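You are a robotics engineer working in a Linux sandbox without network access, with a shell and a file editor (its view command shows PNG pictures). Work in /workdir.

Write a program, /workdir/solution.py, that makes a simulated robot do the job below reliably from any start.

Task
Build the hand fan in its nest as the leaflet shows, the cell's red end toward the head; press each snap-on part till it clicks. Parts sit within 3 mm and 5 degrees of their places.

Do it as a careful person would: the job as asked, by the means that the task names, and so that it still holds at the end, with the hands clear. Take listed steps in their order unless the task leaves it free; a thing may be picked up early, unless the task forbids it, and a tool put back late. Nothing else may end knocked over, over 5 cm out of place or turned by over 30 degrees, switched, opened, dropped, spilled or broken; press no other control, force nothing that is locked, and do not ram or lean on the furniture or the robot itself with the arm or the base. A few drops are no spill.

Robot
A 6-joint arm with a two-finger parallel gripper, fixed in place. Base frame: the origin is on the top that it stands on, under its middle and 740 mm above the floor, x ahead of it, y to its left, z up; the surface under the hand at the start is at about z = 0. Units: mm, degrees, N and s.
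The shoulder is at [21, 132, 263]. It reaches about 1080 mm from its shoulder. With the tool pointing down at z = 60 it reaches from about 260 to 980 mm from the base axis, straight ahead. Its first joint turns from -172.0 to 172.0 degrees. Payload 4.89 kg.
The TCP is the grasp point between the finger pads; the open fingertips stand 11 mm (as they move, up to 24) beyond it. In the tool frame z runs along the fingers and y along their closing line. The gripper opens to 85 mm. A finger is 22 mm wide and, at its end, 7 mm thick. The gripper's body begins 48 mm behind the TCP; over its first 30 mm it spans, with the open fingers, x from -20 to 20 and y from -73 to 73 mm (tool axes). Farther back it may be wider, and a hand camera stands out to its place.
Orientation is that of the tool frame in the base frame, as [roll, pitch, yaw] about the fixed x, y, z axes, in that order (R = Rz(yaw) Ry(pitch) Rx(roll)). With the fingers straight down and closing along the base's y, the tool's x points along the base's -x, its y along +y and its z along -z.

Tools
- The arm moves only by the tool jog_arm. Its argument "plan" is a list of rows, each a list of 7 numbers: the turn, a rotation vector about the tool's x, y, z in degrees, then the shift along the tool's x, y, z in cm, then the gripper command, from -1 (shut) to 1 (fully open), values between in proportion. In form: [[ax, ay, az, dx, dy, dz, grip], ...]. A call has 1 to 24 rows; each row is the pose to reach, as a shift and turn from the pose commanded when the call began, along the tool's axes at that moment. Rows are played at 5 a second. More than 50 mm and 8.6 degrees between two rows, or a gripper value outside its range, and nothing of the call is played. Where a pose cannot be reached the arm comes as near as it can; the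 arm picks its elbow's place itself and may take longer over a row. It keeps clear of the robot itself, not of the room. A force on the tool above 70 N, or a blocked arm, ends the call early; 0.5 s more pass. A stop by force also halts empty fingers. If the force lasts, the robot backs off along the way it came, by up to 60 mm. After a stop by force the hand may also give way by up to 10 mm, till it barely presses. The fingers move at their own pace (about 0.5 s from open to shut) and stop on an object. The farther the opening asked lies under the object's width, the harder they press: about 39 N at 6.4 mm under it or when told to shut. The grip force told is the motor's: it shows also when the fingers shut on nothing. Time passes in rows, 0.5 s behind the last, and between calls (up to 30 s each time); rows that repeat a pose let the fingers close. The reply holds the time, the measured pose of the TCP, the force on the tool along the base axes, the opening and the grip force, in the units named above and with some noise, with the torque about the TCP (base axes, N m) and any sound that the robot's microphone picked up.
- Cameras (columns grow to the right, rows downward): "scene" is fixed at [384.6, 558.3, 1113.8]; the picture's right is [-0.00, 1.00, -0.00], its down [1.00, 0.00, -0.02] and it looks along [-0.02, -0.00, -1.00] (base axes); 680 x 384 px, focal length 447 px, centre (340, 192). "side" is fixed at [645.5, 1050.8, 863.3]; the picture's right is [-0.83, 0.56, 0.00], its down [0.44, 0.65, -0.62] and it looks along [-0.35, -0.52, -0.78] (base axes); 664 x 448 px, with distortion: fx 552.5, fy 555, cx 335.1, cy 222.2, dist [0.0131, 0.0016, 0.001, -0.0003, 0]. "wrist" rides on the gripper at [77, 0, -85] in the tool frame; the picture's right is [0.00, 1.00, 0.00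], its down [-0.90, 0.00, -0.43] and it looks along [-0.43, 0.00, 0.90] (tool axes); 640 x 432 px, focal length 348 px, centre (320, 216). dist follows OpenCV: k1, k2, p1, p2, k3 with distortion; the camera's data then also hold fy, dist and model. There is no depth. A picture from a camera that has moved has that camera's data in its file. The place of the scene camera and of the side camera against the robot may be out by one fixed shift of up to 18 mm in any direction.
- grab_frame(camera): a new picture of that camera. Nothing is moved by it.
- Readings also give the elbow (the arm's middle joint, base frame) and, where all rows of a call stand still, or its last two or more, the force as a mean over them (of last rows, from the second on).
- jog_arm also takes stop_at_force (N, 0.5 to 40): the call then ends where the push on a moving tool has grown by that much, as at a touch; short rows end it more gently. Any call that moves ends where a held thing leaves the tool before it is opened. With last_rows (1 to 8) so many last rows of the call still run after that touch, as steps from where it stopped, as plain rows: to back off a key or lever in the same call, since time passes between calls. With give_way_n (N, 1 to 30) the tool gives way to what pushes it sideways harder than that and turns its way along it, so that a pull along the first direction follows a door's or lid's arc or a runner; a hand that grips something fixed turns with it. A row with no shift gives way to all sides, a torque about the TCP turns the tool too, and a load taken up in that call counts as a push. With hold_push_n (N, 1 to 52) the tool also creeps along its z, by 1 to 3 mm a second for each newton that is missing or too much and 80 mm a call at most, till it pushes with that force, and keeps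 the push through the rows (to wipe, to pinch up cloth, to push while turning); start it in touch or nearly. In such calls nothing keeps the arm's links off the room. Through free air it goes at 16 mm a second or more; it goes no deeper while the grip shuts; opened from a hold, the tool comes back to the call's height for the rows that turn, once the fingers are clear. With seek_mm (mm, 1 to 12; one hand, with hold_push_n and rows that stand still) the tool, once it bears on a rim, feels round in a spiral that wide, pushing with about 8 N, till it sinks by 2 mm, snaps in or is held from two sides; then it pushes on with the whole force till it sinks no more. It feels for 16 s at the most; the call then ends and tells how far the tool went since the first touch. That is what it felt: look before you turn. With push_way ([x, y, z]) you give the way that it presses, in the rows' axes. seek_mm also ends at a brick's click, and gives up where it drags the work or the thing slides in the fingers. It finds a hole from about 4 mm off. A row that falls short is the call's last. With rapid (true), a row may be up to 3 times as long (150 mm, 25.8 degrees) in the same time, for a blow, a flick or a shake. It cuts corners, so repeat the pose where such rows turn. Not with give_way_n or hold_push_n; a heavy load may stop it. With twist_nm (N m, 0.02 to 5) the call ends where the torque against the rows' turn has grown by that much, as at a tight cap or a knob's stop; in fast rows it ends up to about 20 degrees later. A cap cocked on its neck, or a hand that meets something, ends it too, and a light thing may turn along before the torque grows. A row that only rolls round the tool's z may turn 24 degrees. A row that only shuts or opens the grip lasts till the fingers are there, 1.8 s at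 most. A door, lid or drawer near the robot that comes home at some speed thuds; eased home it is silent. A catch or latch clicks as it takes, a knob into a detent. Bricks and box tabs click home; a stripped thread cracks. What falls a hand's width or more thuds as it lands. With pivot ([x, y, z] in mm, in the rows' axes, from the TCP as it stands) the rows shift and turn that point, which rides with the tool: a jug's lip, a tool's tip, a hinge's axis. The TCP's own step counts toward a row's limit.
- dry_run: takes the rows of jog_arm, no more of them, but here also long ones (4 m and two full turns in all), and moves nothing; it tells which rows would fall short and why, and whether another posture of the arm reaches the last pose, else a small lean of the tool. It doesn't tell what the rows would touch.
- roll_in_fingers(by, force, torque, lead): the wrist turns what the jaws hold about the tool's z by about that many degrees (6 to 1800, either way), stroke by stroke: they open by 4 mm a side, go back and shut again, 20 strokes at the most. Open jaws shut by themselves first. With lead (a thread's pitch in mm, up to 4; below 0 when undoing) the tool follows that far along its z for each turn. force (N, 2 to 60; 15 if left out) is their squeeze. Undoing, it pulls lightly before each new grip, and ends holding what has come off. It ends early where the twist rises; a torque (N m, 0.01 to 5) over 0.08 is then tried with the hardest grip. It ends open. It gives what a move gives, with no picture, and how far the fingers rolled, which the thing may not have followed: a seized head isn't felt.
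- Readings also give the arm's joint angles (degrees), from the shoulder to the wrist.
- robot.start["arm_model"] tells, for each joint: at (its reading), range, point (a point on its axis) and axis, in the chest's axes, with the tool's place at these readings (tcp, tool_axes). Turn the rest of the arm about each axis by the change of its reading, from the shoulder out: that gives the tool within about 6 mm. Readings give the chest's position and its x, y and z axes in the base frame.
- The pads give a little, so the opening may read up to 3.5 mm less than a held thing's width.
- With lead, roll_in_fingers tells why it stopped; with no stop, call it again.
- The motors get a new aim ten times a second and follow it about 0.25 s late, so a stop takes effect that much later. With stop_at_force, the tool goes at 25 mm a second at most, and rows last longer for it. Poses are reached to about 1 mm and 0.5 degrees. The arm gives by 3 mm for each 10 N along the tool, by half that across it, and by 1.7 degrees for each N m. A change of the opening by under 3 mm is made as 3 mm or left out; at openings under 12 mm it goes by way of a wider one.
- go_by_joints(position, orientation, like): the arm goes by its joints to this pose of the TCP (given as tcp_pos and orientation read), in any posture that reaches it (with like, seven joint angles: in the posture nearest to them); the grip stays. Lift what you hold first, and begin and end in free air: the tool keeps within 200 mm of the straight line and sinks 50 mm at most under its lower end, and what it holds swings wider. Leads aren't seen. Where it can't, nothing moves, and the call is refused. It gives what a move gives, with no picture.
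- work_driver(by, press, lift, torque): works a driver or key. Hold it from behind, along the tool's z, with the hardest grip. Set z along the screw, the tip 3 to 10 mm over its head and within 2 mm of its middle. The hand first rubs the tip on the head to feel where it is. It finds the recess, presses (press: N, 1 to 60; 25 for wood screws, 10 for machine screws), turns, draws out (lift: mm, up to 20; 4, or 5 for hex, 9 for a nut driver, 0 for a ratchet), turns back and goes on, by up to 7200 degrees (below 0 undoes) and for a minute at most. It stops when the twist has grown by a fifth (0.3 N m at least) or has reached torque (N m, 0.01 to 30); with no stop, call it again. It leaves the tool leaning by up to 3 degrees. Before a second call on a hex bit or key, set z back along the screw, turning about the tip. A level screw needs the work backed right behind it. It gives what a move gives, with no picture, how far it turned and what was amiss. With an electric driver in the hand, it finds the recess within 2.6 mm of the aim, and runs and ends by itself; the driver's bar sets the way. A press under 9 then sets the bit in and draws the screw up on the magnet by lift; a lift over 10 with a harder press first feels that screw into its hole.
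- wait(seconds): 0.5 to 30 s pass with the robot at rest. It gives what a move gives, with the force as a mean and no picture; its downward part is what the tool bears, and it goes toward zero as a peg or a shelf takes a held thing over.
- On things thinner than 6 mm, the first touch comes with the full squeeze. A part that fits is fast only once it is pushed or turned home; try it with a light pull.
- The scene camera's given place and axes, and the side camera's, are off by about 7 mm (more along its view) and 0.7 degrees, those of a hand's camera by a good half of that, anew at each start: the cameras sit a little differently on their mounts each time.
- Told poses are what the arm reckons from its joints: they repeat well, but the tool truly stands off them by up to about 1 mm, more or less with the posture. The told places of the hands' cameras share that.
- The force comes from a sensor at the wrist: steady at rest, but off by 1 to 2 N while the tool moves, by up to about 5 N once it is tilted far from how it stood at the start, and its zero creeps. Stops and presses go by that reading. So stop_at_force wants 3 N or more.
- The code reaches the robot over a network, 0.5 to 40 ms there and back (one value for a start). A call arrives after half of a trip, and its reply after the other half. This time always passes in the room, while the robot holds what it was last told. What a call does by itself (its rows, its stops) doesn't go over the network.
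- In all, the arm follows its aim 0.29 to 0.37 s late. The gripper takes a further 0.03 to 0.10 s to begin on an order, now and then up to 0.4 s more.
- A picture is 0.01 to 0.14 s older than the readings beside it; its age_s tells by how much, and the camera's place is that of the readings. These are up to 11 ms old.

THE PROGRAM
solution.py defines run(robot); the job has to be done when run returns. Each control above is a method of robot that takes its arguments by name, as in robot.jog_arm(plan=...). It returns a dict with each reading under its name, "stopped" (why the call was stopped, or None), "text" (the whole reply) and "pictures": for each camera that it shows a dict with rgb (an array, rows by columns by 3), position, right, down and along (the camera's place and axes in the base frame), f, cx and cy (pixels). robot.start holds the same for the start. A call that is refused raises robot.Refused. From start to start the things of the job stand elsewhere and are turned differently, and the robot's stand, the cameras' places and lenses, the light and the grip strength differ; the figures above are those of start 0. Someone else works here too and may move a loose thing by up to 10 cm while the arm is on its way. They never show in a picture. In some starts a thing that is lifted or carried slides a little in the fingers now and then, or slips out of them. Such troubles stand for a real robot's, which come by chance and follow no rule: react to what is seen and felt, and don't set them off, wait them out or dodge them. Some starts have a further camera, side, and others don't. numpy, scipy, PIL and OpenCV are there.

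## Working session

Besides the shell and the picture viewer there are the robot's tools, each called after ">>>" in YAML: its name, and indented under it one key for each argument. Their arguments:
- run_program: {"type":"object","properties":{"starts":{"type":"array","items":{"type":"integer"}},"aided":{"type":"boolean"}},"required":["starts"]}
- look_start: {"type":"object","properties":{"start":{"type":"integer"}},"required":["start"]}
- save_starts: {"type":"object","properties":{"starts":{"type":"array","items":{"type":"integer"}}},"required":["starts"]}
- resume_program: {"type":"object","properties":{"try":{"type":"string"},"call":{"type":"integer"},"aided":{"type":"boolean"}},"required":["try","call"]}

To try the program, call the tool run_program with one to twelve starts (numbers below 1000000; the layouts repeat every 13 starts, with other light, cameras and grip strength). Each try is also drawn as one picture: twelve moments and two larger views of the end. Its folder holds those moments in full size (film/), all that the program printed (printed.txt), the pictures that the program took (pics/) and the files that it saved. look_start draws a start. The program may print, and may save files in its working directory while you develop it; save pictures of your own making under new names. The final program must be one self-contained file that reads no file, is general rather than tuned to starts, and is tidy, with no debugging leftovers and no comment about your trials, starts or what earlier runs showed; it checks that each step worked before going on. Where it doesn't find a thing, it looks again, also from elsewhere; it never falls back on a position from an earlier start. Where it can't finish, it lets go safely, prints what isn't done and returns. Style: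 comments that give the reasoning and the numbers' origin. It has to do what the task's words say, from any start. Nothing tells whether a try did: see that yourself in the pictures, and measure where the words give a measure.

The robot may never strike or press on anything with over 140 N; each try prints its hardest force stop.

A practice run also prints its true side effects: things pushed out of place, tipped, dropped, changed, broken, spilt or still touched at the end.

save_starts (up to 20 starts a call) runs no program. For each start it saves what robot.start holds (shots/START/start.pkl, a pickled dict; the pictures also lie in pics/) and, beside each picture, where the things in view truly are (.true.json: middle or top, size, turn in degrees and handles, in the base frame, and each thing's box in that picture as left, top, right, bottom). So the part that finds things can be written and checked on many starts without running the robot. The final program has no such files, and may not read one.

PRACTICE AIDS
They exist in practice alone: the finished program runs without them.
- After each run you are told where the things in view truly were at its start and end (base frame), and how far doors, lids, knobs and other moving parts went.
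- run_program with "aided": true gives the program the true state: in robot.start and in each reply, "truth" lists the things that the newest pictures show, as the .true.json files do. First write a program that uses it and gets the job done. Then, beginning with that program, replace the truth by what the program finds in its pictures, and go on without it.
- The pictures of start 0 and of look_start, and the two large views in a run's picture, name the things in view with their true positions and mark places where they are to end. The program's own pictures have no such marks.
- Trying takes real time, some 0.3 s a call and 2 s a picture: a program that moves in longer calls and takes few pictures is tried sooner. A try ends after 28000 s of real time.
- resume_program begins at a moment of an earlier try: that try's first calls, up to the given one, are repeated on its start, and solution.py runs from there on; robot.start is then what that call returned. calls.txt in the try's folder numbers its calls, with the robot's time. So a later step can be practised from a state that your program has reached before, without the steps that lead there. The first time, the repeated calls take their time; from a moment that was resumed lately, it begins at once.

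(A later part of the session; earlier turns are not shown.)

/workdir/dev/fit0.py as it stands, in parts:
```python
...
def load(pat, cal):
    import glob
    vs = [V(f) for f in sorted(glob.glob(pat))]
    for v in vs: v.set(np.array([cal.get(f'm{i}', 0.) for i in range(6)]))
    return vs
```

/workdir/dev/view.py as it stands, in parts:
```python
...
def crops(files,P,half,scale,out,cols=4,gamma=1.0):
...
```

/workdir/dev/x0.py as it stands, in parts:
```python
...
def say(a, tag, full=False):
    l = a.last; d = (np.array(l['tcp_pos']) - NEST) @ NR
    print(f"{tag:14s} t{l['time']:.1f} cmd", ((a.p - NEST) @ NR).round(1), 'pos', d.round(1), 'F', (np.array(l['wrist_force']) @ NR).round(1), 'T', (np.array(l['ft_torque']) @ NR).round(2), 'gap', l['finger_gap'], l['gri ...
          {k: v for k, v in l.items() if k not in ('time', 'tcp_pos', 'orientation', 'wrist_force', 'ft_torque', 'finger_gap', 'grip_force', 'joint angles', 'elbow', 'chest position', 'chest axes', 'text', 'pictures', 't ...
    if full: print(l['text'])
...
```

View /workdir/dev/m1.png

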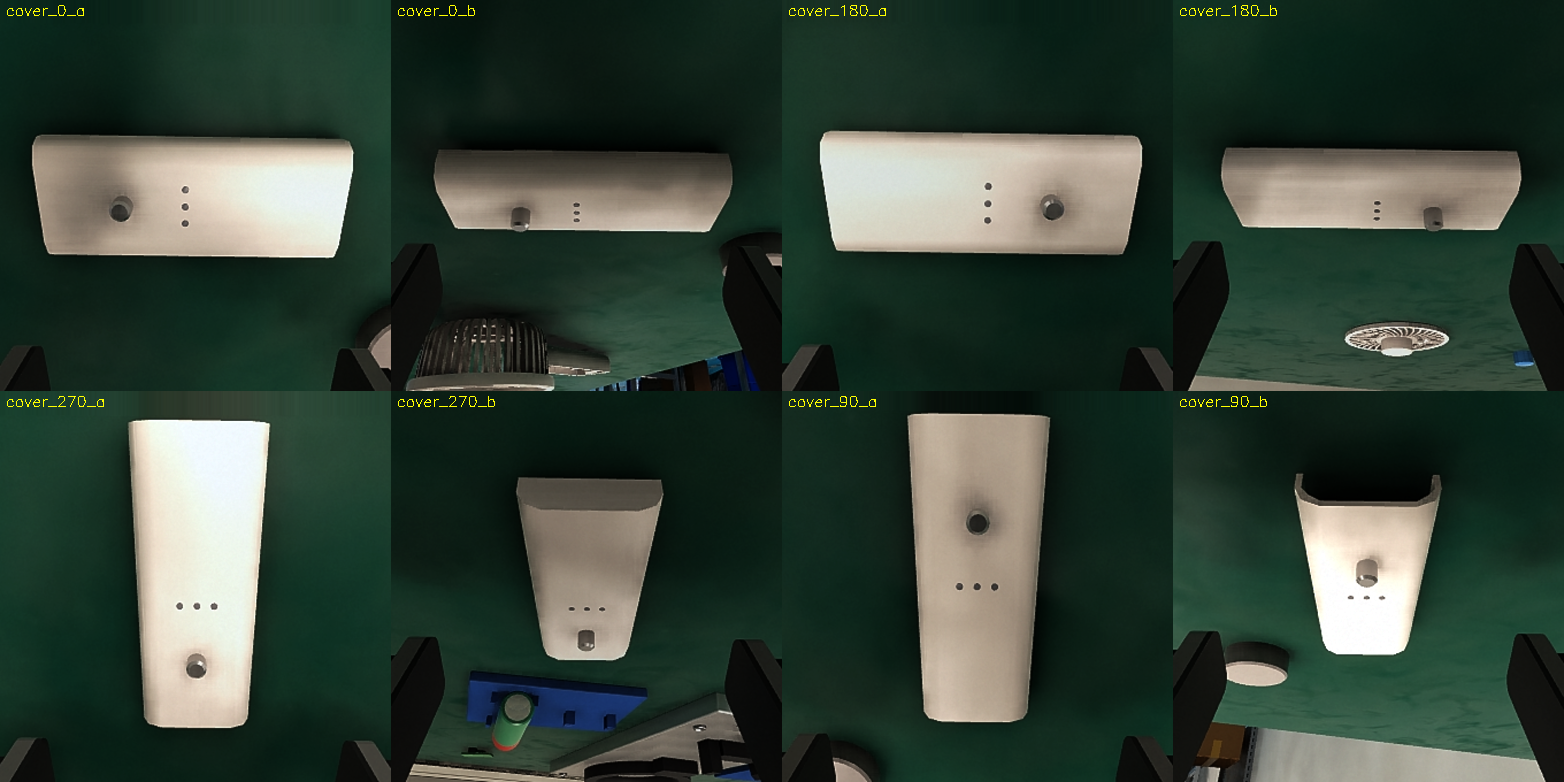

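```bash
mkdir -p /workdir/src; cd /workdir; cat > src/a_geo.py <<'E'
import itertools

import cv2
import numpy as np
from scipy.spatial import ConvexHull
from scipy.spatial.transform import Rotation

# ---------------------------------------------------------------- geometry
# Poses are 4 x 4 matrices; lengths are in mm and angles in degrees.

X, Y, Z = np.eye(3)
inv = np.linalg.inv
norm = np.linalg.norm


def unit(v):
    return np.asarray(v, float) / norm(v)


def pose(place=(0, 0, 0), axes=np.eye(3)):
    T = np.eye(4)
    T[:3, :3], T[:3, 3] = axes, place
    return T


def shift(x=0, y=0, z=0):
    return pose((x, y, z))


def turn(axis, degrees):
    return pose(axes=Rotation.from_rotvec(unit(axis) * degrees, degrees=True).as_matrix())


def nudge(six):
    """The pose for a shift (first three numbers) and a rotation vector (last three)."""
    return pose(six[:3], Rotation.from_rotvec(six[3:], degrees=True).as_matrix())


def six_of(T):
    return np.r_[T[:3, 3], Rotation.from_matrix(T[:3, :3]).as_rotvec(degrees=True)]


def apply(T, points):
    return np.asarray(points, float) @ T[:3, :3].T + T[:3, 3]


def at(T):
    return T[:3, 3].copy()


def heading(degrees):
    return np.array([np.cos(np.radians(degrees)), np.sin(np.radians(degrees)), 0])


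def bearing(v):
    return np.degrees(np.arctan2(v[1], v[0]))


def flat(place, yaw, z=0):
    """The upright pose at height z over or under a place."""
    return shift(place[0], place[1], z) @ turn(Z, yaw)


def apart(A, B):
    """Distance and angle between two poses."""
    six = six_of(inv(A) @ B)
    return norm(six[:3]), norm(six[3:])


DOWN = turn(X, 180)  # fingers straight down, closing along y, the camera on the +x side

E
cat > src/b_shape.py <<'E'

# ---------------------------------------------------------------- shapes

def rectangle(x0, x1, y0, y1, z):
    return np.array([(x0, y0, z), (x1, y0, z), (x1, y1, z), (x0, y1, z)], float)


def box(x0, x1, y0, y1, z0, z1):
    return np.vstack([rectangle(x0, x1, y0, y1, z0), rectangle(x0, x1, y0, y1, z1)])


def circle(radius, z, x=0, y=0):
    sides = int(np.clip(3 * radius, 12, 64))
    # Widened so that the middles of the sides, where edges are sampled, lie on the circle.
    radius = radius / np.cos(np.pi / sides)
    return np.array([radius * heading(360 * k / sides) + (x, y, z) for k in range(sides)])


def cylinder(radius, z0, z1, x=0, y=0):
    return np.vstack([circle(radius, z0, x, y), circle(radius, z1, x, y)])


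def faces(corners):
    """The planes that bound the convex hull of the corners."""
    return np.unique(ConvexHull(corners).equations.round(5), axis=0)


def hidden(points, eye, solids):
    """Which points lie in, or seen from the eye behind, one of the convex solids."""
    result = np.zeros(len(points), bool)
    for planes in solids:
        # Each solid is shrunk by 0.15 mm so that it does not hide its own edges.
        a = points @ planes[:, :3].T + planes[:, 3] + 0.15
        b = planes[:, :3] @ eye + planes[:, 3] + 0.15
        crossing = a / np.where(a == b, 1e-9, a - b)
        enters = np.where(a > 0, np.where(b < a, crossing, 9), 0).max(1)
        leaves = np.where((b > 0) & (b > a), crossing, 1).min(1)
        result |= enters < leaves
    return result


class Shape:
    """The edges of a thing: those of its convex solids, and marks (loops on faces that look up)."""

    def __init__(self, spacing, solids=(), marks=(), screens=()):
        samples = []

        def edge(a, b, left, right, sharp):
            count = max(1, round(norm(b - a) / spacing))
            for k in range(count):
                samples.append([*(a + (b - a) * (k + 0.5) / count), *unit(b - a), *left, *right, sharp])

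        for corners in solids:
            hull = ConvexHull(corners)
            normals = hull.equations[:, :3]
            for i, j in ((i, j) for i, row in enumerate(hull.neighbors) for j in row if i < j):
                if normals[i] @ normals[j] < 0.99999:
                    a, b = corners[np.intersect1d(hull.simplices[i], hull.simplices[j])]
                    # Two faces that both show differ enough in shade only at a bend of over 50 degrees.
                    edge(a, b, normals[i], normals[j], normals[i] @ normals[j] < 0.64)
        for loop in marks:
            for a, b in zip(loop, np.roll(loop, -1, axis=0)):
                edge(a, b, Z, Z, True)
        self.samples = np.array(samples)
        self.solids = [faces(corners) for corners in (*solids, *screens)]
        self.corners = np.vstack([*solids, *marks, *screens])

    def edges(self, eye):
        """Points and directions of the edges that show from the eye (in the shape's frame)."""
        points, tangents, left, right, sharp = np.split(self.samples, [3, 6, 9, 12], axis=1)
        first, second = (((eye - points) * n).sum(1) > 0 for n in (left, right))
        shows = (first != second) | (first & (sharp[:, 0] > 0))
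        shows[shows] = ~hidden(points[shows], eye, self.solids)
        return points[shows], tangents[shows]

E
cat > src/d_vision.py <<'E'

# ---------------------------------------------------------------- pictures

# The hand camera in the tool frame, from the robot's data sheet.
CAMERA = pose((77, 0, -85), np.array([[0, 1, 0], [-0.90277, 0, -0.43013], [-0.43013, 0, 0.90277]]).T)


def reach_of_tips(gap):
    """How far the fingertips stand beyond the TCP: they swing on 57 mm links (11 mm open, 24.6 at most)."""
    return 11.2 + 0.96 * (np.sqrt(57.15 ** 2 - (gap / 2 - 4.9) ** 2) - 43.05)


def finger_boxes(gap):
    """Pad, finger and links of each side, as boxes in the tool frame."""
    tip, y = reach_of_tips(gap), gap / 2
    side = [box(-11, 11, y, y + 7.5, tip - 38, tip),
            np.vstack([rectangle(-8, 8, y + 7, y + 9, tip - 10), box(-8, 8, y + 7, y + 21, tip - 55, tip - 22)]),
            np.vstack([rectangle(-19, 19, y - 1, y + 27, tip - 40), rectangle(-20, 20, 5, 73, -55)])]
    return [corners * (1, sign, 1) for corners in side for sign in (1, -1)]


class View:
    """A picture with its camera; mount is the correction to the camera's told pose."""

    def __init__(self, picture, mount=np.eye(4), gap=None):
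        self.rgb = picture['rgb'].astype(np.float32)
        self.size = np.array(self.rgb.shape[1::-1])
        axes = Rotation.from_matrix(np.array([picture[k] for k in ('right', 'down', 'along')]).T)
        self.told = pose(picture['position'], axes.as_matrix())
        self.camera = self.told @ mount
        self.hand = self.told @ inv(CAMERA)
        self.focal = np.array([picture['f'], picture.get('fy', picture['f'])])
        self.centre = np.array([picture['cx'], picture['cy']]) - 0.5
        self.fingers = [] if gap is None else [faces(apply(self.hand, c)) for c in finger_boxes(gap)]
        smooth = cv2.GaussianBlur(self.rgb, (0, 0), 0.7)
        self.slopes = [cv2.Sobel(smooth, -1, dx, 1 - dx, scale=1 / 8) for dx in (1, 0)]
        # Most of a picture is plain, so the median slope tells the grain; an edge has to stand well over it.
        self.faint = 0.8 + 2 * np.median(norm(self.slopes[0], axis=2))

    def project(self, points, camera=None):
        local = apply(inv(self.camera if camera is None else camera), points)
        return self.centre + self.focal * local[..., :2] / np.maximum(local[..., 2:], 1)

    def inside(self, pixels, margin=3):
        return ((pixels > margin) & (pixels < self.size - 1 - margin)).all(-1)

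    def outline(self, shape, T):
        """The shape's edge points that should show, with their pixels and the edges' normals there."""
        points, tangents = shape.edges(apply(inv(T), at(self.camera)))
        pixels = self.project(apply(T, points))
        along = self.project(apply(T, points + 0.1 * tangents)) - pixels
        normals = along[:, ::-1] * (-1, 1) / (norm(along, axis=1, keepdims=True) + 1e-9)
        keep = self.inside(pixels) & ~hidden(apply(T, points), at(self.camera), self.fingers)
        return points[keep], pixels[keep], normals[keep]

    def nearest_edges(self, pixels, normals, reach):
        """For each pixel, the offset along its normal to the best edge within reach (nan if none)."""
        steps = np.arange(-reach - 0.5, reach + 0.6, 0.5)
        where = (pixels[:, None] + steps[:, None] * normals[:, None]).astype(np.float32)
        gx, gy = (cv2.remap(g, where, None, cv2.INTER_CUBIC) for g in self.slopes)
        nx, ny = normals.T[:, :, None, None]
        across, along = norm(gx * nx + gy * ny, axis=2), norm(gx * ny - gy * nx, axis=2)
        before, here, after = across[:, :-2], across[:, 1:-1], across[:, 2:]
        peak = (here >= before) & (here > after) & (here > self.faint) & (here > 1.5 * along[:, 1:-1])
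        merit = peak * here / (here + 3 * self.faint) * (1 - 0.6 * (steps[1:-1] / reach) ** 2)
        best = np.arange(len(pixels)), merit.argmax(1)
        vertex = 0.25 * (before - after)[best] / np.minimum((before - 2 * here + after)[best], -1e-6)
        return np.where(peak[best], steps[1:-1][best[1]] + vertex, np.nan)


def search(view, shape, guesses, radius, step):
    """Slides each guess over a level grid; gives the poses whose edges best follow the picture's, best first."""
    gx, gy = view.slopes
    xx, xy, yy = (gx * gx).sum(2), (gx * gy).sum(2), (gy * gy).sum(2)
    # An edge's direction as the double angle: a match scores 1, texture averages 0, and contrast hardly counts.
    field = np.dstack([xx - yy, 2 * xy]) / (xx + yy + 4 * view.faint ** 2)[..., None]
    ticks = np.arange(-(radius // step), radius // step + 1) * step
    grid = np.array([p for p in itertools.product(ticks, ticks, [0]) if norm(p) <= radius])
    results = []
    for T in guesses:
        points, pixels, normals = view.outline(shape, T)
        if len(points) < 10:
            continue
        some = np.linspace(0, len(points) - 1, min(len(points), 160)).astype(int)
        where = view.project(apply(T, points[some]) + grid[:, None]).astype(np.float32)
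        nx, ny = normals[some].T
        scores = (cv2.remap(field, where, None, cv2.INTER_LINEAR) * np.c_[nx * nx - ny * ny, 2 * nx * ny]).sum(2)
        scores = scores.mean(1)
        results.append((scores.max(), pose(grid[scores.argmax()]) @ T))
    return [T for _, T in sorted(results, key=lambda r: -r[0])]


def refine(views, shape, T, freedom, reaches=(3, 2, 1.5), mount_freedom=(0,) * 6):
    """Fits the shape's pose to the edges in the views.

    freedom holds how far the pose may plausibly be off along and about each of its own axes (0: not at all),
    mount_freedom the same for the hand camera, which is then corrected in the views.
    Gives the pose and the support: the share of the shape's edges that the pictures show within a pixel.
    """
    spread = np.r_[freedom, mount_freedom].astype(float)
    free = np.flatnonzero(spread)
    cameras = [view.camera for view in views]
    x, support = np.zeros(12), 0
    for reach in reaches:
        matches, expected = [], 0
        for view, camera in zip(views, cameras):
            points, pixels, normals = view.outline(shape, T @ nudge(x[:6]))
            expected += len(points)
            if len(points):
                offsets = view.nearest_edges(pixels, normals, reach)
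                ok = ~np.isnan(offsets)
                matches.append((view, camera, points[ok], (pixels * normals).sum(1)[ok] + offsets[ok], normals[ok]))
        if sum(len(match[2]) for match in matches) < 12:
            return T, 0

        def misses(x):
            placed, mount = T @ nudge(x[:6]), nudge(x[6:])
            return np.concatenate([(view.project(apply(placed, points), camera @ mount) * normals).sum(1) - found
                                   for view, camera, points, found, normals in matches])

        for _ in range(4):
            r = misses(x)
            J = np.stack([(misses(x + 0.01 * np.eye(12)[i]) - r) / 0.01 for i in free], axis=1)
            # Cauchy weights drop false edges. Neighbouring samples err alike, so 40 count as independent per view.
            w = min(1, 40 * len(views) / len(r)) / (0.4 ** 2 * (1 + (r / max(0.4, reach / 4)) ** 2))
            x[free] -= np.linalg.solve(J.T @ (w[:, None] * J) + np.diag(spread[free] ** -2),
                                       J.T @ (w * r) + x[free] / spread[free] ** 2)
        for view, camera in zip(views, cameras):
            view.camera = camera @ nudge(x[6:])
        support = (np.abs(misses(x)) < 1).sum() / expected
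    return T @ nudge(x[:6]), support

E
cat > dev/dv.py <<'E'
import sys,glob,pickle,os
import numpy as np
np.set_printoptions(suppress=True,precision=2,linewidth=200)
_src=''.join(open(f).read() for f in sorted(glob.glob('/workdir/src/[a-e]_*.py')))
exec(_src)
M12=nudge(np.array([-0.07,-1.48,0.16,0,0.085,-0.37]))
def V(f,mount=np.eye(4)):
    r=pickle.load(open(f,'rb')); v=View(r['pictures']['wrist'],mount,r.get('finger_gap',85)); v.name=f.split('/')[-1][:-4]; v.r=r; return v
def VS(pat,mount=np.eye(4)): return [V(f,mount) for f in sorted(glob.glob(pat))]
def draw(v,items,half=None,scale=2,gamma=1.0,label=''):
    O=[v.outline(s,T) for s,T in items]
    if half:
        u=np.vstack([o[1] for o in O]); c=np.round((u.max(0)+u.min(0))/2) if len(u) else np.array([320.,216]); o0=c-half
        im=cv2.getRectSubPix(v.rgb,(2*half,2*half),tuple(map(float,c-.5)))
    else: o0=np.zeros(2); im=v.rgb
    im=cv2.resize((255*(im/255)**gamma).astype(np.uint8),None,fx=scale,fy=scale,interpolation=cv2.INTER_CUBIC)
    for P,u,n in O:
        if not len(u): continue
        off=v.nearest_edges(u,n,1.5)
        for a,d in zip(u,off):
            cv2.circle(im,tuple(np.round(((a-o0+.5)*scale-.5)*8).astype(int)),8,(255,0,255) if abs(d)<1 else (255,200,0),-1,cv2.LINE_AA,3)
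    cv2.putText(im,getattr(v,'name','')+' '+label,(5,15),0,0.5,(255,255,0)); return im
def sheet(ims,out,cols):
    h=max(i.shape[0] for i in ims); w=max(i.shape[1] for i in ims)
    ims=[np.pad(i,((0,h-i.shape[0]),(0,w-i.shape[1]),(0,0))) for i in ims]
    while len(ims)%cols: ims.append(np.zeros_like(ims[0]))
    cv2.imwrite(out,np.vstack([np.hstack(ims[i:i+cols]) for i in range(0,len(ims),cols)])[:,:,::-1])
def overlay(views,shape,T,out='/workdir/dev/m1.png',half=None,scale=2,cols=4,gamma=1.0):
    sheet([draw(v,[(shape,T)],half,scale,gamma) for v in views],out,cols)
def cost(views,shape,T):
    c=[]
    for v in views:
        P,u,n=v.outline(shape,T)
        if len(P): d=np.nan_to_num(v.nearest_edges(u,n,2.5),nan=3); c.append(np.log(1+(d/0.5)**2))
    return np.concatenate(c).mean()
def tune(views,make,par,T,freedom,keys=None,steps=(0.8,0.4,0.2,0.1),mf=(0,)*6):
    par=dict(par)
    for st in steps:
        for it in range(2):
            T,sup=refine(views,make(**par),T,freedom,(3,2),mf); best=cost(views,make(**par),T)
            for k in keys or par:
                for sg in (1,-1):
                    while True:
                        p={**par,k:round(par[k]+sg*st,3)}
                        try: c=cost(views,make(**p),T)
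                        except Exception: break
                        if c<best-1e-4: best,par=c,p
                        else: break
    T,sup=refine(views,make(**par),T,freedom,(2,1.5),mf)
    print(par,'pose',six_of(T),'support %.2f cost %.3f'%(sup,best)); return par,T
def desc(T): return '%s yaw %.1f tilt %s'%(at(T),bearing(T[:3,0]),six_of(inv(flat(at(T),bearing(T[:3,0])))@T)[3:5])
E
cat > dev/t1.py <<'E'
from dv import *
vs=VS('/workdir/runs/005_start12/cover_*.pkl',M12)
def make(L=44,w=18,z1=6,w2=16.2,z2=10.5,w3=12.5,h=14,sx=20,sr=3,sz=20,dx=2,dy=5,dr=1.1):
    prof=[(w,0),(w,z1),(w2,z2),(w3,h)]
    body=np.array([(x,s*y,z) for x in(-L,L) for s in (1,-1) for y,z in prof])
    return Shape(1.5,[body,cylinder(sr,h,sz,sx)],[circle(dr,h,dx,y) for y in(-dy,0,dy)])
par=dict(L=44,w=18,z1=6,w2=16.2,z2=10.5,w3=12.5,h=14,sx=20,sr=3,sz=20,dx=2,dy=5,dr=1.1)
T=flat((573,-470),72)
T,s=refine(vs,make(),T,(3,3,0,0,0,5),(6,4,2)); print(desc(T),s)
par,T=tune(vs,make,par,T,(3,3,0,0,0,5))
overlay(vs,make(**par),T,half=170,scale=1.15)
E
cd dev; time python3 t1.py
```

```text
[ 573.12 -469.13    0.  ] yaw 71.9 tilt [0. 0.] 0.4222903885480573
{'L': 44.5, 'w': 18.6, 'z1': 6.6, 'w2': 17.0, 'z2': 11.6, 'w3': 12.1, 'h': 14.8, 'sx': 20.1, 'sr': 3.0, 'sz': 20.0, 'dx': 2.1, 'dy': 5, 'dr': 0.9} pose [ 572.87 -468.97    0.      0.      0.     71.57] support 0.88 cost 0.693
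real	0m7.293s
user	0m6.718s
sys	0m0.211s
```

View /workdir/dev/m1.png

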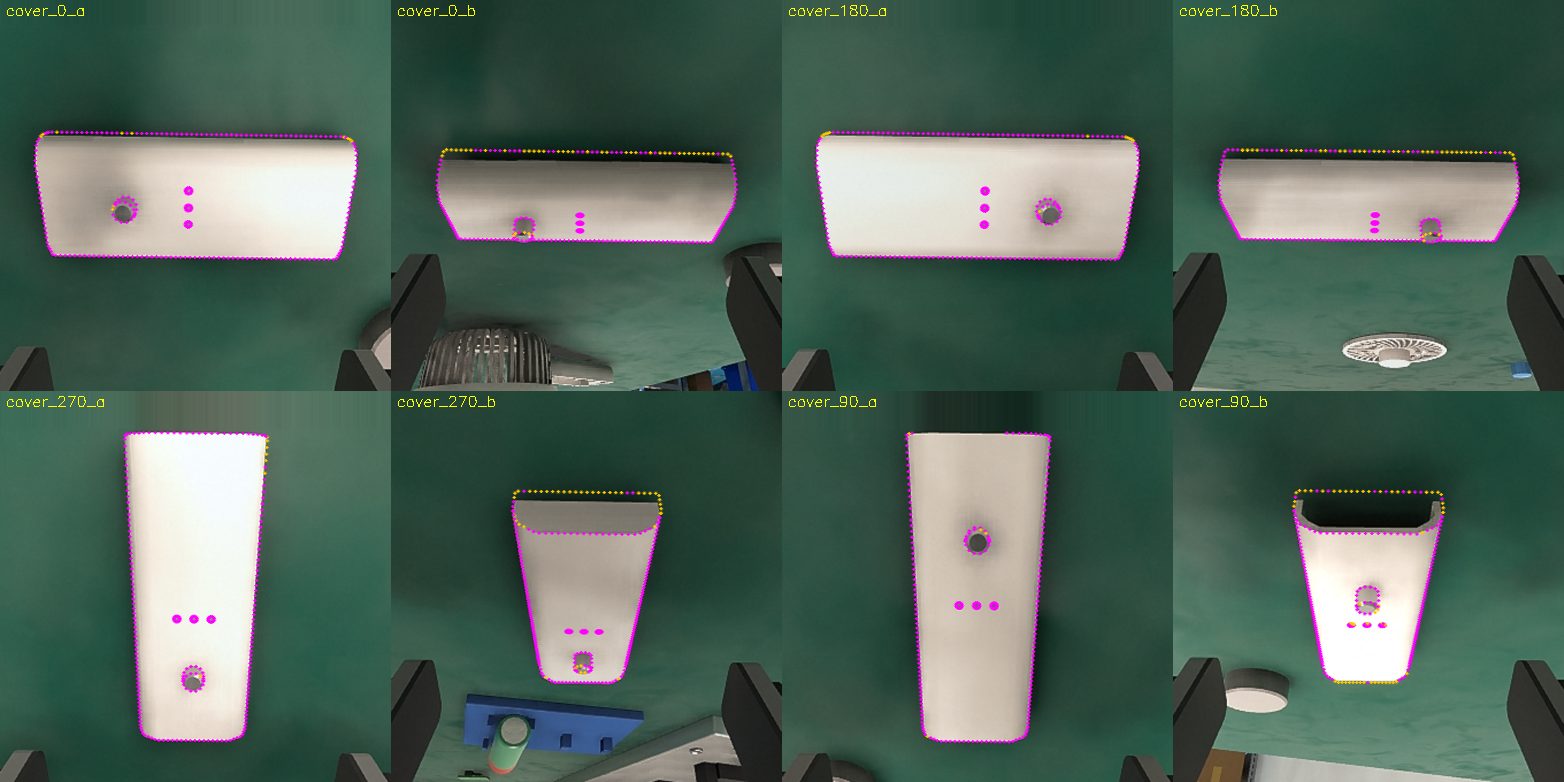

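```bash
cd /workdir/dev; cat > t1.py <<'E'
from dv import *
vs=VS('/workdir/runs/005_start12/cover_*.pkl',M12)
def make(L=44,w=18,z0=3,z1=6,w2=16.2,z2=10.5,w3=12.5,h=14,sx=20,sr=3,sz=20,dx=2,dy=5,dr=1.1,ch=.6):
    prof=[(w,z0),(w,z1),(w2,z2),(w3,h)]
    body=np.array([(x,s*y,z) for x in(-L,L) for s in (1,-1) for y,z in prof])
    return Shape(1.5,[body,np.vstack([cylinder(sr,h,sz-ch,sx),circle(sr-ch,sz,sx)])],[circle(dr,h,dx,y) for y in(-dy,0,dy)])
par=dict(L=44.3,w=18.1,z0=3,z1=7,w2=16.5,z2=12,w3=12.5,h=14.8,sx=20,sr=3,sz=20,dx=2,dy=5,dr=1,ch=.6)
T=flat((572.9,-469),71.6)
par,T=tune(vs,make,par,T,(3,3,0,0,0,5))
overlay(vs,make(**par),T,half=170,scale=1.15)
import view
view.crops(sorted(glob.glob('../runs/005_start12/holder_*.pkl')),[645,-345,10],215,1.2,'m2.png',3,0.8)
view.crops(sorted(glob.glob('../runs/006_start4/tail_*.pkl')),[398,308,12],85,2.3,'m3.png',4,0.8)
E
time python3 t1.py
```

```text
{'L': 44.5, 'w': 18.1, 'z0': 3.4, 'z1': 9.0, 'w2': 16.0, 'z2': 12.8, 'w3': 11.3, 'h': 14.8, 'sx': 20.1, 'sr': 3, 'sz': 20.5, 'dx': 2.1, 'dy': 5, 'dr': 0.9, 'ch': 0.6} pose [ 572.91 -468.98    0.      0.      0.     71.62] support 0.97 cost 0.400
real	0m9.142s
user	0m8.548s
sys	0m0.169s
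```

View /workdir/dev/m2.png

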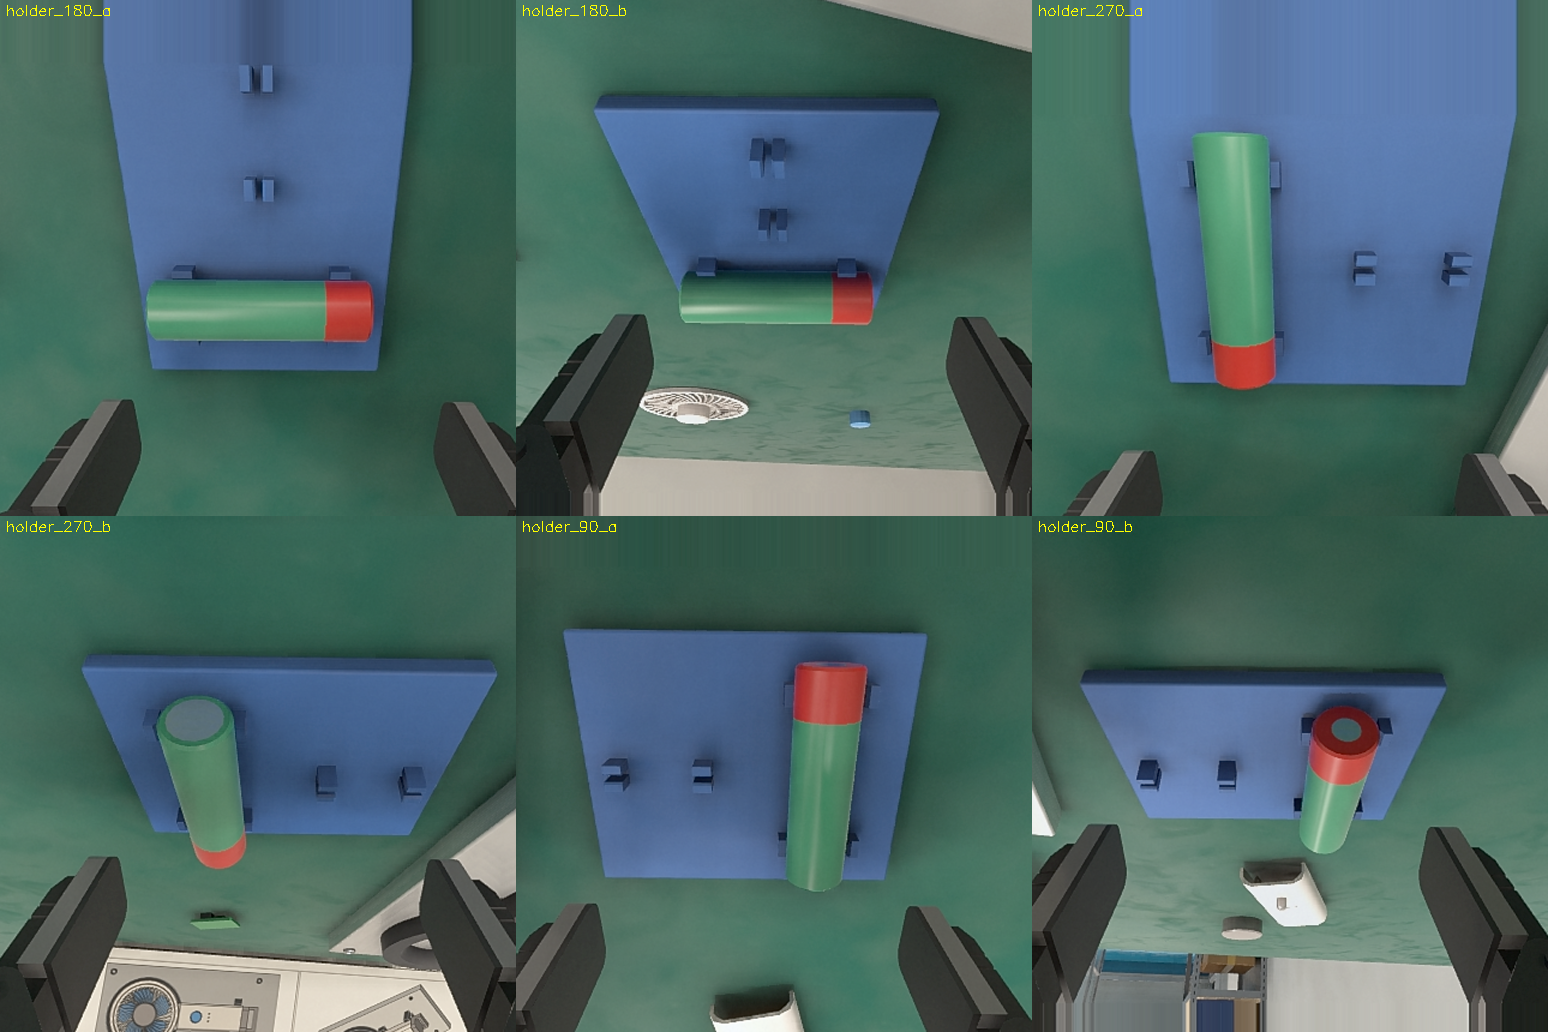

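View /workdir/dev/m3.png

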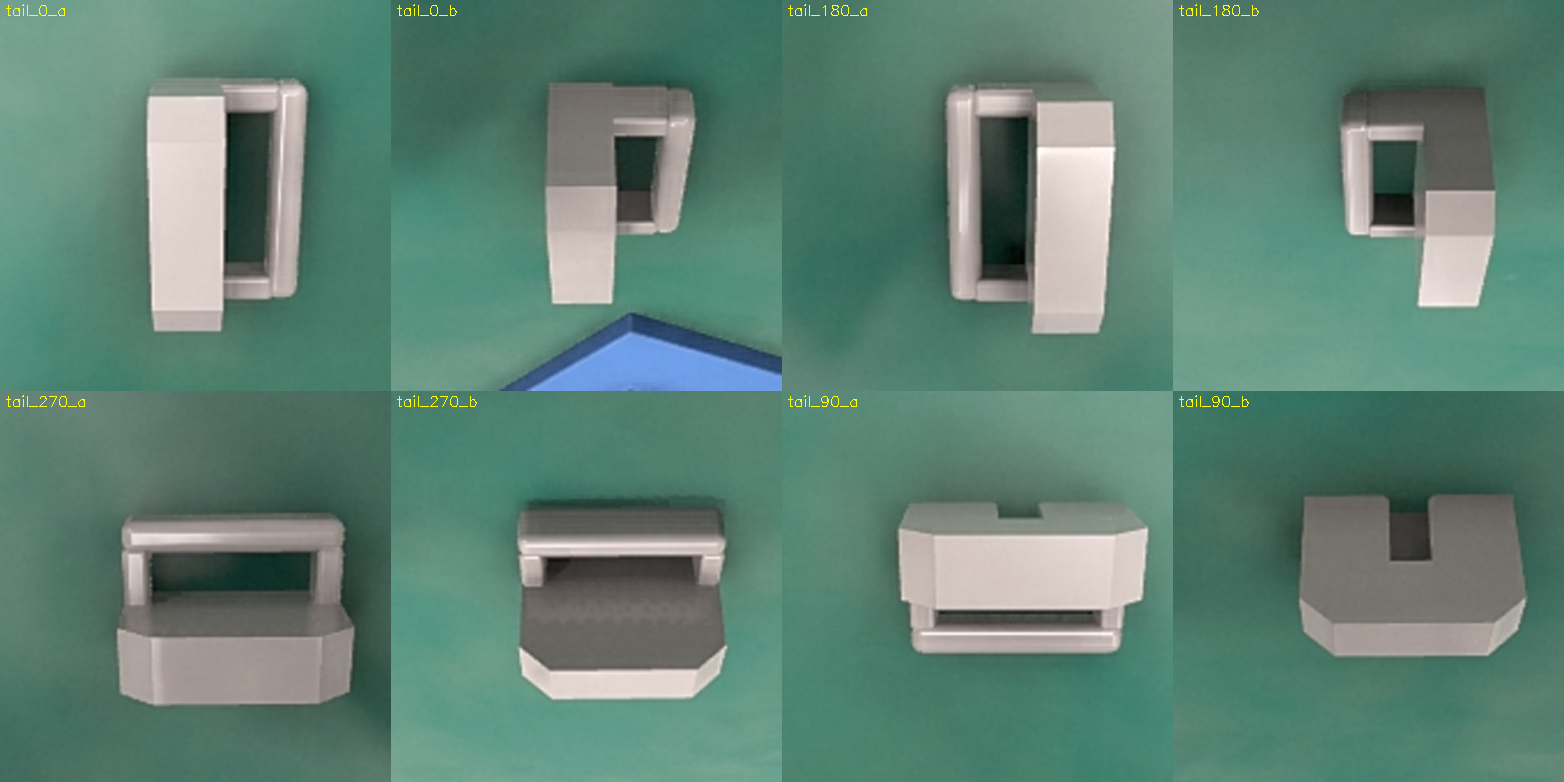

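```bash
cd /workdir/dev; cat > t2.py <<'E'
from dv import *
vs=VS('/workdir/runs/005_start12/holder_*.pkl',M12)
def holder(L=50,w=40,h=6,x0=-42.5,x1=-36.8,x2=-15.6,x3=-9.9,y0=1.6,y1=4.2,z=14):
    return Shape(1.5,[box(-L,L,-w,w,0,h)]+[box(a,b,s*y0,s*y1,h,z) for a,b in((x0,x1),(x2,x3)) for s in(1,-1)],screens=[box(14,32,-33,33,6,24)])
par=dict(L=50,w=40,h=6,x0=-42.5,x1=-36.8,x2=-15.6,x3=-9.9,y0=1.6,y1=4.2,z=14)
T=flat((638,-340),-32)
T,s=refine(vs,holder(),T,(3,3,0,0,0,5),(6,4,2)); print(desc(T),s)
par,H=tune(vs,holder,par,T,(3,3,0,0,0,5),steps=(.4,.2,.1))
def cell(L=32.5,r=9,xr=19,ch=.7):
    R=turn(Y,90)
    return Shape(1.5,[apply(R,np.vstack([circle(r-ch,-L),cylinder(r,-L+ch,xr)])),apply(R,np.vstack([cylinder(r,xr,L-ch),circle(r-ch,L)]))])
T=H@shift(23,0,15)@turn(Z,90)
T,s=refine(vs,cell(),T,(3,3,2,0,2,5),(6,4,2)); print(desc(T),s)
p2,T=tune(vs,cell,dict(L=32.5,r=9,xr=19,ch=.7),T,(3,3,2,0,2,5),steps=(.4,.2,.1)); print('cell in holder',desc(inv(H)@T))
sheet([draw(v,[(holder(**par),H),(cell(**p2),T)],215,1.2) for v in vs],'m1.png',3)
vs=VS('/workdir/runs/006_start4/tail_*.pkl')
def tail(t=10,w=17,h=24.3,hc=19.5,wc=12.5,L=23,lw=16.5,lh=10,lt=4.3,st=3.2,sw=3.2,sh=13):
    # origin: bottom middle of the slotted face; x toward the head
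    prof=[(w,0),(w,hc),(wc,h)]
    body=np.array([(x,s*y,z) for x in(-t,0) for s in (1,-1) for y,z in prof])
    return Shape(1.2,[body,box(-L,-L+lt,-lw,lw,0,lh)]+[box(-L+lt,-t,s*(lw-st),s*lw,0,lh) for s in(1,-1)])
par=dict(t=10,w=17,h=24.3,hc=19.5,wc=12.5,L=23,lw=16.5,lh=10,lt=4.3,st=3.2)
T=flat((398,308),41)@shift(11.5)
T,s=refine(vs,tail(),T,(3,3,0,0,0,5),(12,8,6,4,2),(4,4,2,.5,.5,.5)); print(desc(T),s,six_of(inv(vs[0].told)@vs[0].camera))
par,T=tune(vs,tail,par,T,(3,3,0,0,0,5),mf=(2,2,.5,.2,.2,.2)); print(six_of(inv(vs[0].told)@vs[0].camera))
overlay(vs,tail(**par),T,'m2.png',half=85,scale=2.3)
import view
view.crops(sorted(glob.glob('../runs/005_start6/board_*.pkl')),[418,398,3],75,2.6,'m3.png',4,0.8)
E
time python3 t2.py
```

```text
[ 638.19 -339.4     0.  ] yaw -32.2 tilt [0. 0.] 0.7085944494180841
{'L': 50.1, 'w': 40.1, 'h': 6.2, 'x0': -42.0, 'x1': -36.6, 'x2': -15.1, 'x3': -9.9, 'y0': 1.1, 'y1': 4.0, 'z': 14.4} pose [ 638.11 -339.38    0.      0.      0.    -32.21] support 0.79 cost 0.898
[ 657.34 -351.39   16.1 ] yaw 57.8 tilt [ 0.  -0.2] 0.8402366863905325
{'L': 32.5, 'r': 9.2, 'xr': 19, 'ch': 0.5} pose [ 657.39 -351.4    15.77    0.14   -0.25   57.83] support 0.87 cost 0.654
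cell in holder [22.72  0.1  15.77] yaw 90.0 tilt [-0.   -0.28]
[407.44 316.     0.  ] yaw 40.6 tilt [0. 0.] 0.2881662149954833 [-4.05 -2.71 -2.59 -0.63  0.95  0.06]
{'t': 10.2, 'w': 17, 'h': 25.0, 'hc': 20.3, 'wc': 12.5, 'L': 23, 'lw': 16.5, 'lh': 8.4, 'lt': 4.3, 'st': 3.2} pose [407.39 315.88   0.     0.     0.    40.5 ] support 0.37 cost 2.261
[-4.18 -0.57 -1.81  0.48  0.91  0.62]
real	0m13.649s
user	0m13.179s
sys	0m0.202s
```

View /workdir/dev/m2.png

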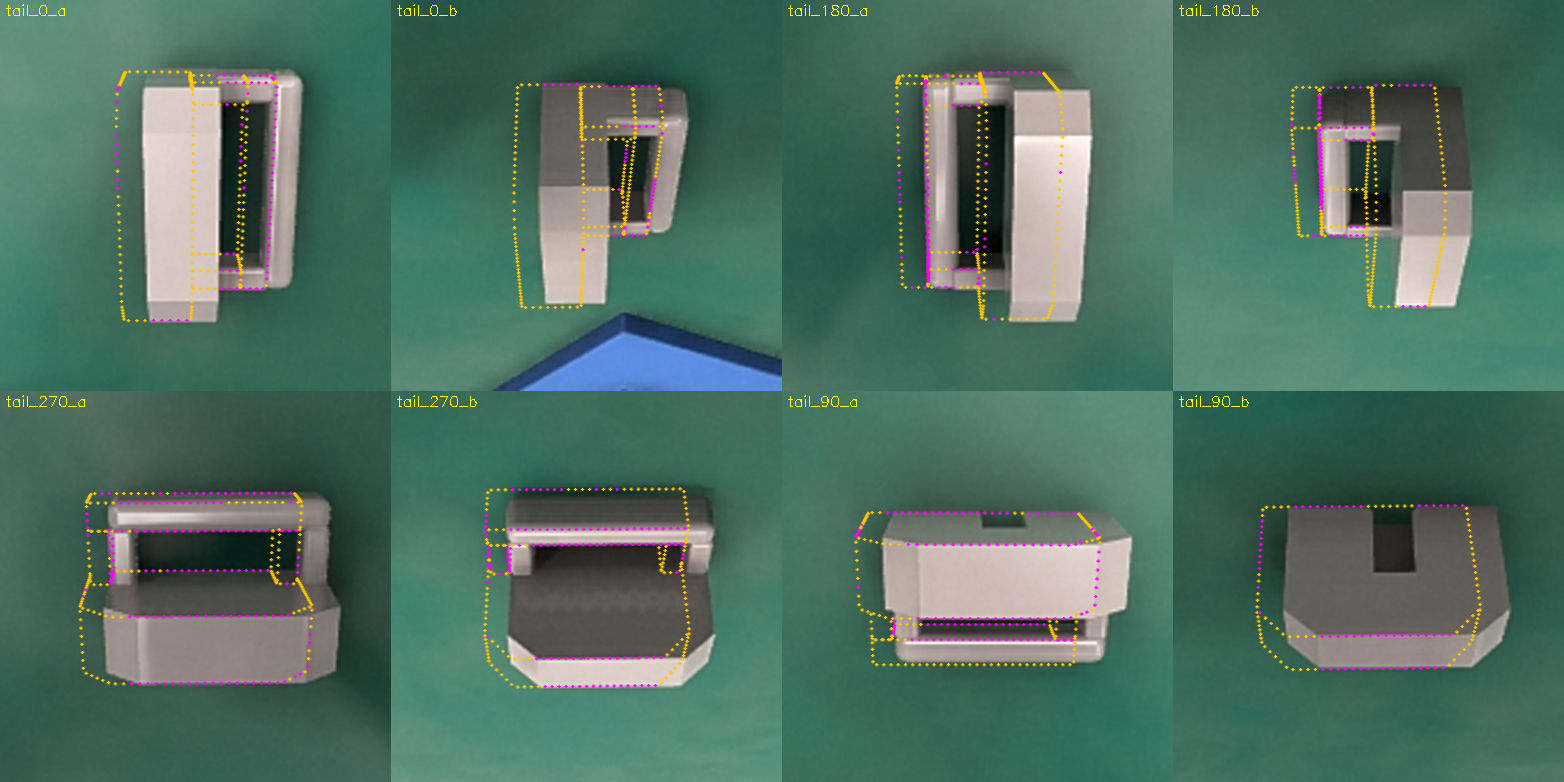

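View /workdir/dev/m3.png

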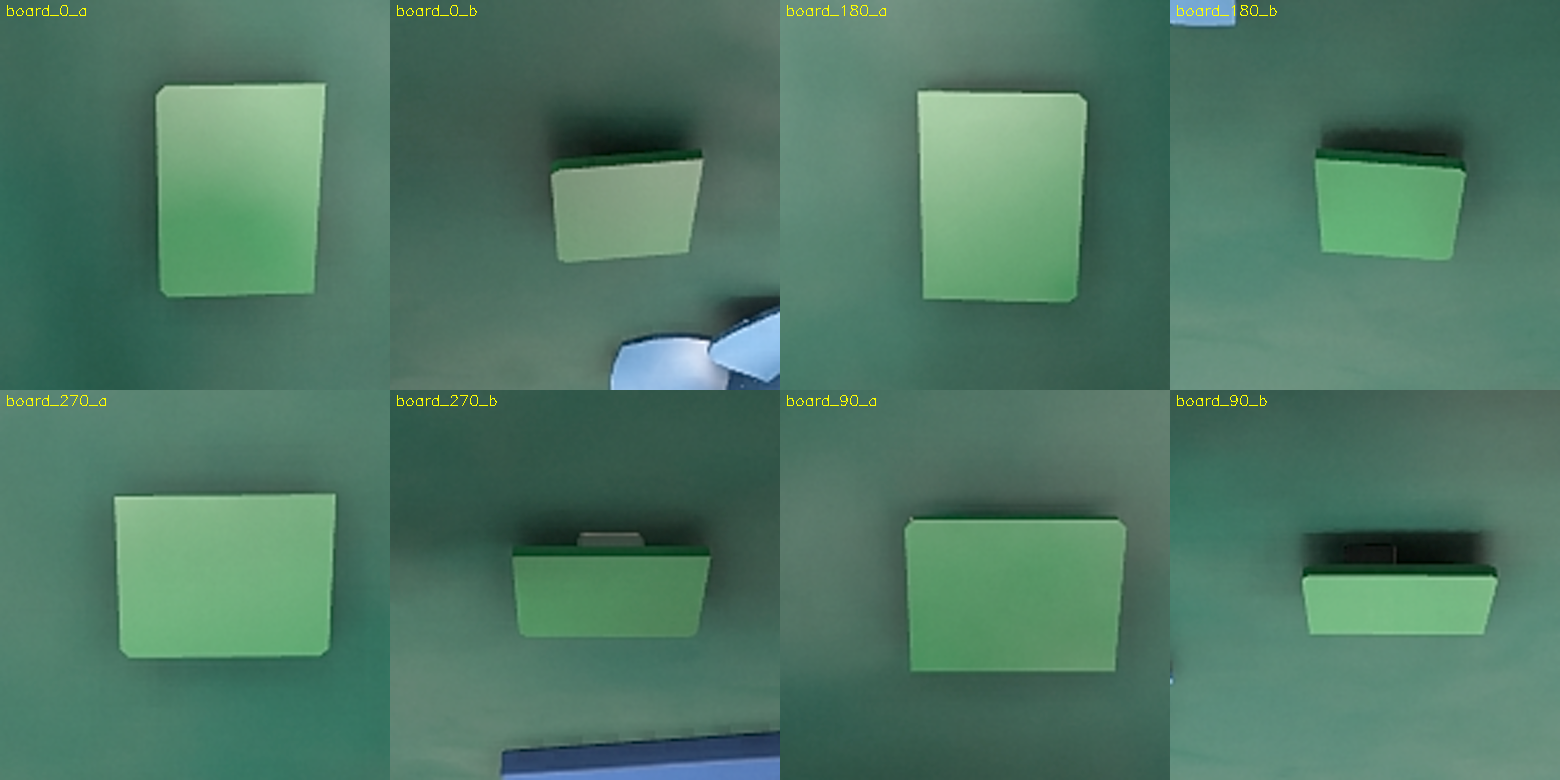

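```bash
cd /workdir; python3 - <<'E'
s=open('src/d_vision.py').read()
s=s.replace('''def refine(views, shape, T, freedom, reaches=(3, 2, 1.5), mount_freedom=(0,) * 6):''','''def refine(views, shape, T, freedom, reaches=(3, 2, 1.5), mount_freedom=(0,) * 6, seen=None):''')
s=s.replace('''    mount_freedom the same for the hand camera, which is then corrected in the views.
''','''    mount_freedom the same for the hand camera, which is then corrected in the views.
    seen may give for each view the pose at which the shape appears in it, if that is far from T.
''')
s=s.replace('''        for view, camera in zip(views, cameras):
            points, pixels, normals = view.outline(shape, T @ nudge(x[:6]))
''','''        for view, camera, start in zip(views, cameras, seen or [T @ nudge(x[:6])] * len(views)):
            points, pixels, normals = view.outline(shape, start)
''')
s=s.replace('''            w = min(1, 40 * len(views) / len(r)) / (0.4 ** 2 * (1 + (r / max(0.4, reach / 4)) ** 2))
''','''            scale = max(0.4, reach / 4, np.median(np.abs(r)))
            w = min(1, 40 * len(views) / len(r)) / (0.4 ** 2 * (1 + (r / scale) ** 2))
''')
s=s.replace('''        support = (np.abs(misses(x)) < 1).sum() / expected
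''','''        support, seen = (np.abs(misses(x)) < 1).sum() / expected, None
''')
open('src/d_vision.py','w').write(s)
E
cat >> dev/dv.py <<'E'
def calib(vs,shape,T,fr=(5,5,0,0,0,5),rad=12,yaws=(0,)):
    seen=[]
    for v in vs:
        S=search(v,shape,[T@turn(Z,a) for a in yaws],rad,.5)[0]; S,s=refine([v],shape,S,fr); seen.append(S)
    T,s=refine(vs,shape,T,fr,(2,3,2,1.5),(4,4,3,.5,.5,.5),seen)
    m=inv(vs[0].told)@vs[0].camera; print('calib',desc(T),'support %.2f'%s,'mount',six_of(m)); return T,m
E
cd dev; cat > t2.py <<'E'
from dv import *
vs=VS('/workdir/runs/006_start4/tail_*.pkl')
def tail(t=10,w=17,h=24.3,hc=19.5,wc=12.5,L=23,lw=16.5,lh=10,lt=4.3,st=3.2,sw=3.2,sh=13):
    prof=[(w,0),(w,hc),(wc,h)]
    body=np.array([(x,s*y,z) for x in(-t,0) for s in (1,-1) for y,z in prof])
    return Shape(1.2,[body,box(-L,-L+lt,-lw,lw,0,lh)]+[box(-L+lt,-t,s*(lw-st),s*lw,0,lh) for s in(1,-1)])
par=dict(t=10,w=17,h=24.3,hc=19.5,wc=12.5,L=23,lw=16.5,lh=9,lt=4.3,st=3.2)
T=flat((398,308),41)@shift(11.5)
T,m=calib(vs,tail(**par),T)
par,T=tune(vs,tail,par,T,(3,3,0,0,0,5),mf=(2,2,.5,.2,.2,.2)); print(six_of(inv(vs[0].told)@vs[0].camera))
pickle.dump((inv(vs[0].told)@vs[0].camera,T),open('m4.pkl','wb'))
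overlay(vs,tail(**par),T,'m2.png',half=85,scale=2.3)
vs=VS('/workdir/runs/005_start6/board_*.pkl')
def board(w=13,h=20,t=.8,ch=1.2):
    # upright: origin bottom middle, components on -x
    prof=[(w-ch,0),(w,ch),(w,h)]
    return Shape(1.0,[np.array([(x,s*y,z) for x in(-t,t) for s in (1,-1) for y,z in prof])])
# lying: board +x up, board +z toward top edge side
T=flat((418,398),79+270,4.5)@turn(Y,5)@turn(Z,180)@turn(Y,-90)@shift(z=-10); print(T)
T,m=calib(vs,board(),T,(1,5,5,5,3,1))
par,T=tune(vs,board,dict(w=13,h=20,t=.8,ch=1.2),T,(1,5,5,5,3,1),mf=(2,2,.5,.2,.2,.2),steps=(.4,.2,.1)); m=inv(vs[0].told)@vs[0].camera; print(six_of(m)); print(T, apply(T,[0,0,10]))
pickle.dump((m,T),open('m6.pkl','wb'))
overlay(vs,board(**par),T,'m3.png',half=75,scale=2.6)
import view
g=lambda p:sorted(glob.glob('../runs/005_start6/'+p))
view.crops(g('rotor_0*')+g('rotor_90*'),[437,321,8],150,1.3,'t.png',4,1.2); a=cv2.imread('t.png')
view.crops(g('guard_180*')+g('guard_270*'),[211,826,8],150,1.3,'t.png',4,1.2); b=cv2.imread('t.png')
view.crops(g('knob_180*')+g('knob_270*'),[235,682,5],65,3,'t.png',4,1.2); c=cv2.imread('t.png')
cv2.imwrite('m1.png',np.vstack([a,b,c]))
E
time python3 t2.py
```

```text
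calib [407.49 315.68   0.  ] yaw 40.6 tilt [0. 0.] support 0.62 mount [-5.38 -2.08  0.15 -0.05 -0.35  0.5 ]
{'t': 10.1, 'w': 17, 'h': 24.3, 'hc': 19.9, 'wc': 11.7, 'L': 23.8, 'lw': 16.6, 'lh': 7.8, 'lt': 5.7, 'st': 3.0} pose [407.47 315.7    0.     0.     0.    40.65] support 0.74 cost 1.115
[-5.34 -2.2   0.39 -0.08 -0.37  0.47]
[[  0.09  -0.19   0.98 408.22]
 [ -0.02  -0.98  -0.19 399.9 ]
 [  1.     0.    -0.09   5.37]
 [  0.     0.     0.     1.  ]]
calib [409.38 400.04   6.73] yaw -17.8 tilt [-128.96   -7.15] support 0.89 mount [-3.86  1.05 -0.88  0.22 -0.2   0.04]
{'w': 13.2, 'h': 20, 't': 0.8, 'ch': 1.0} pose [409.4  400.11   7.24 127.32 -12.83 116.73] support 0.93 cost 0.493
[-3.9   1.66 -1.89  0.36 -0.19  0.04]
[[  0.08  -0.19   0.98 409.4 ]
 [ -0.03  -0.98  -0.19 400.11]
 [  1.    -0.01  -0.09   7.24]
 [  0.     0.     0.     1.  ]] [419.18 398.24   6.36]
real	0m9.797s
user	0m8.987s
sys	0m0.329s
```

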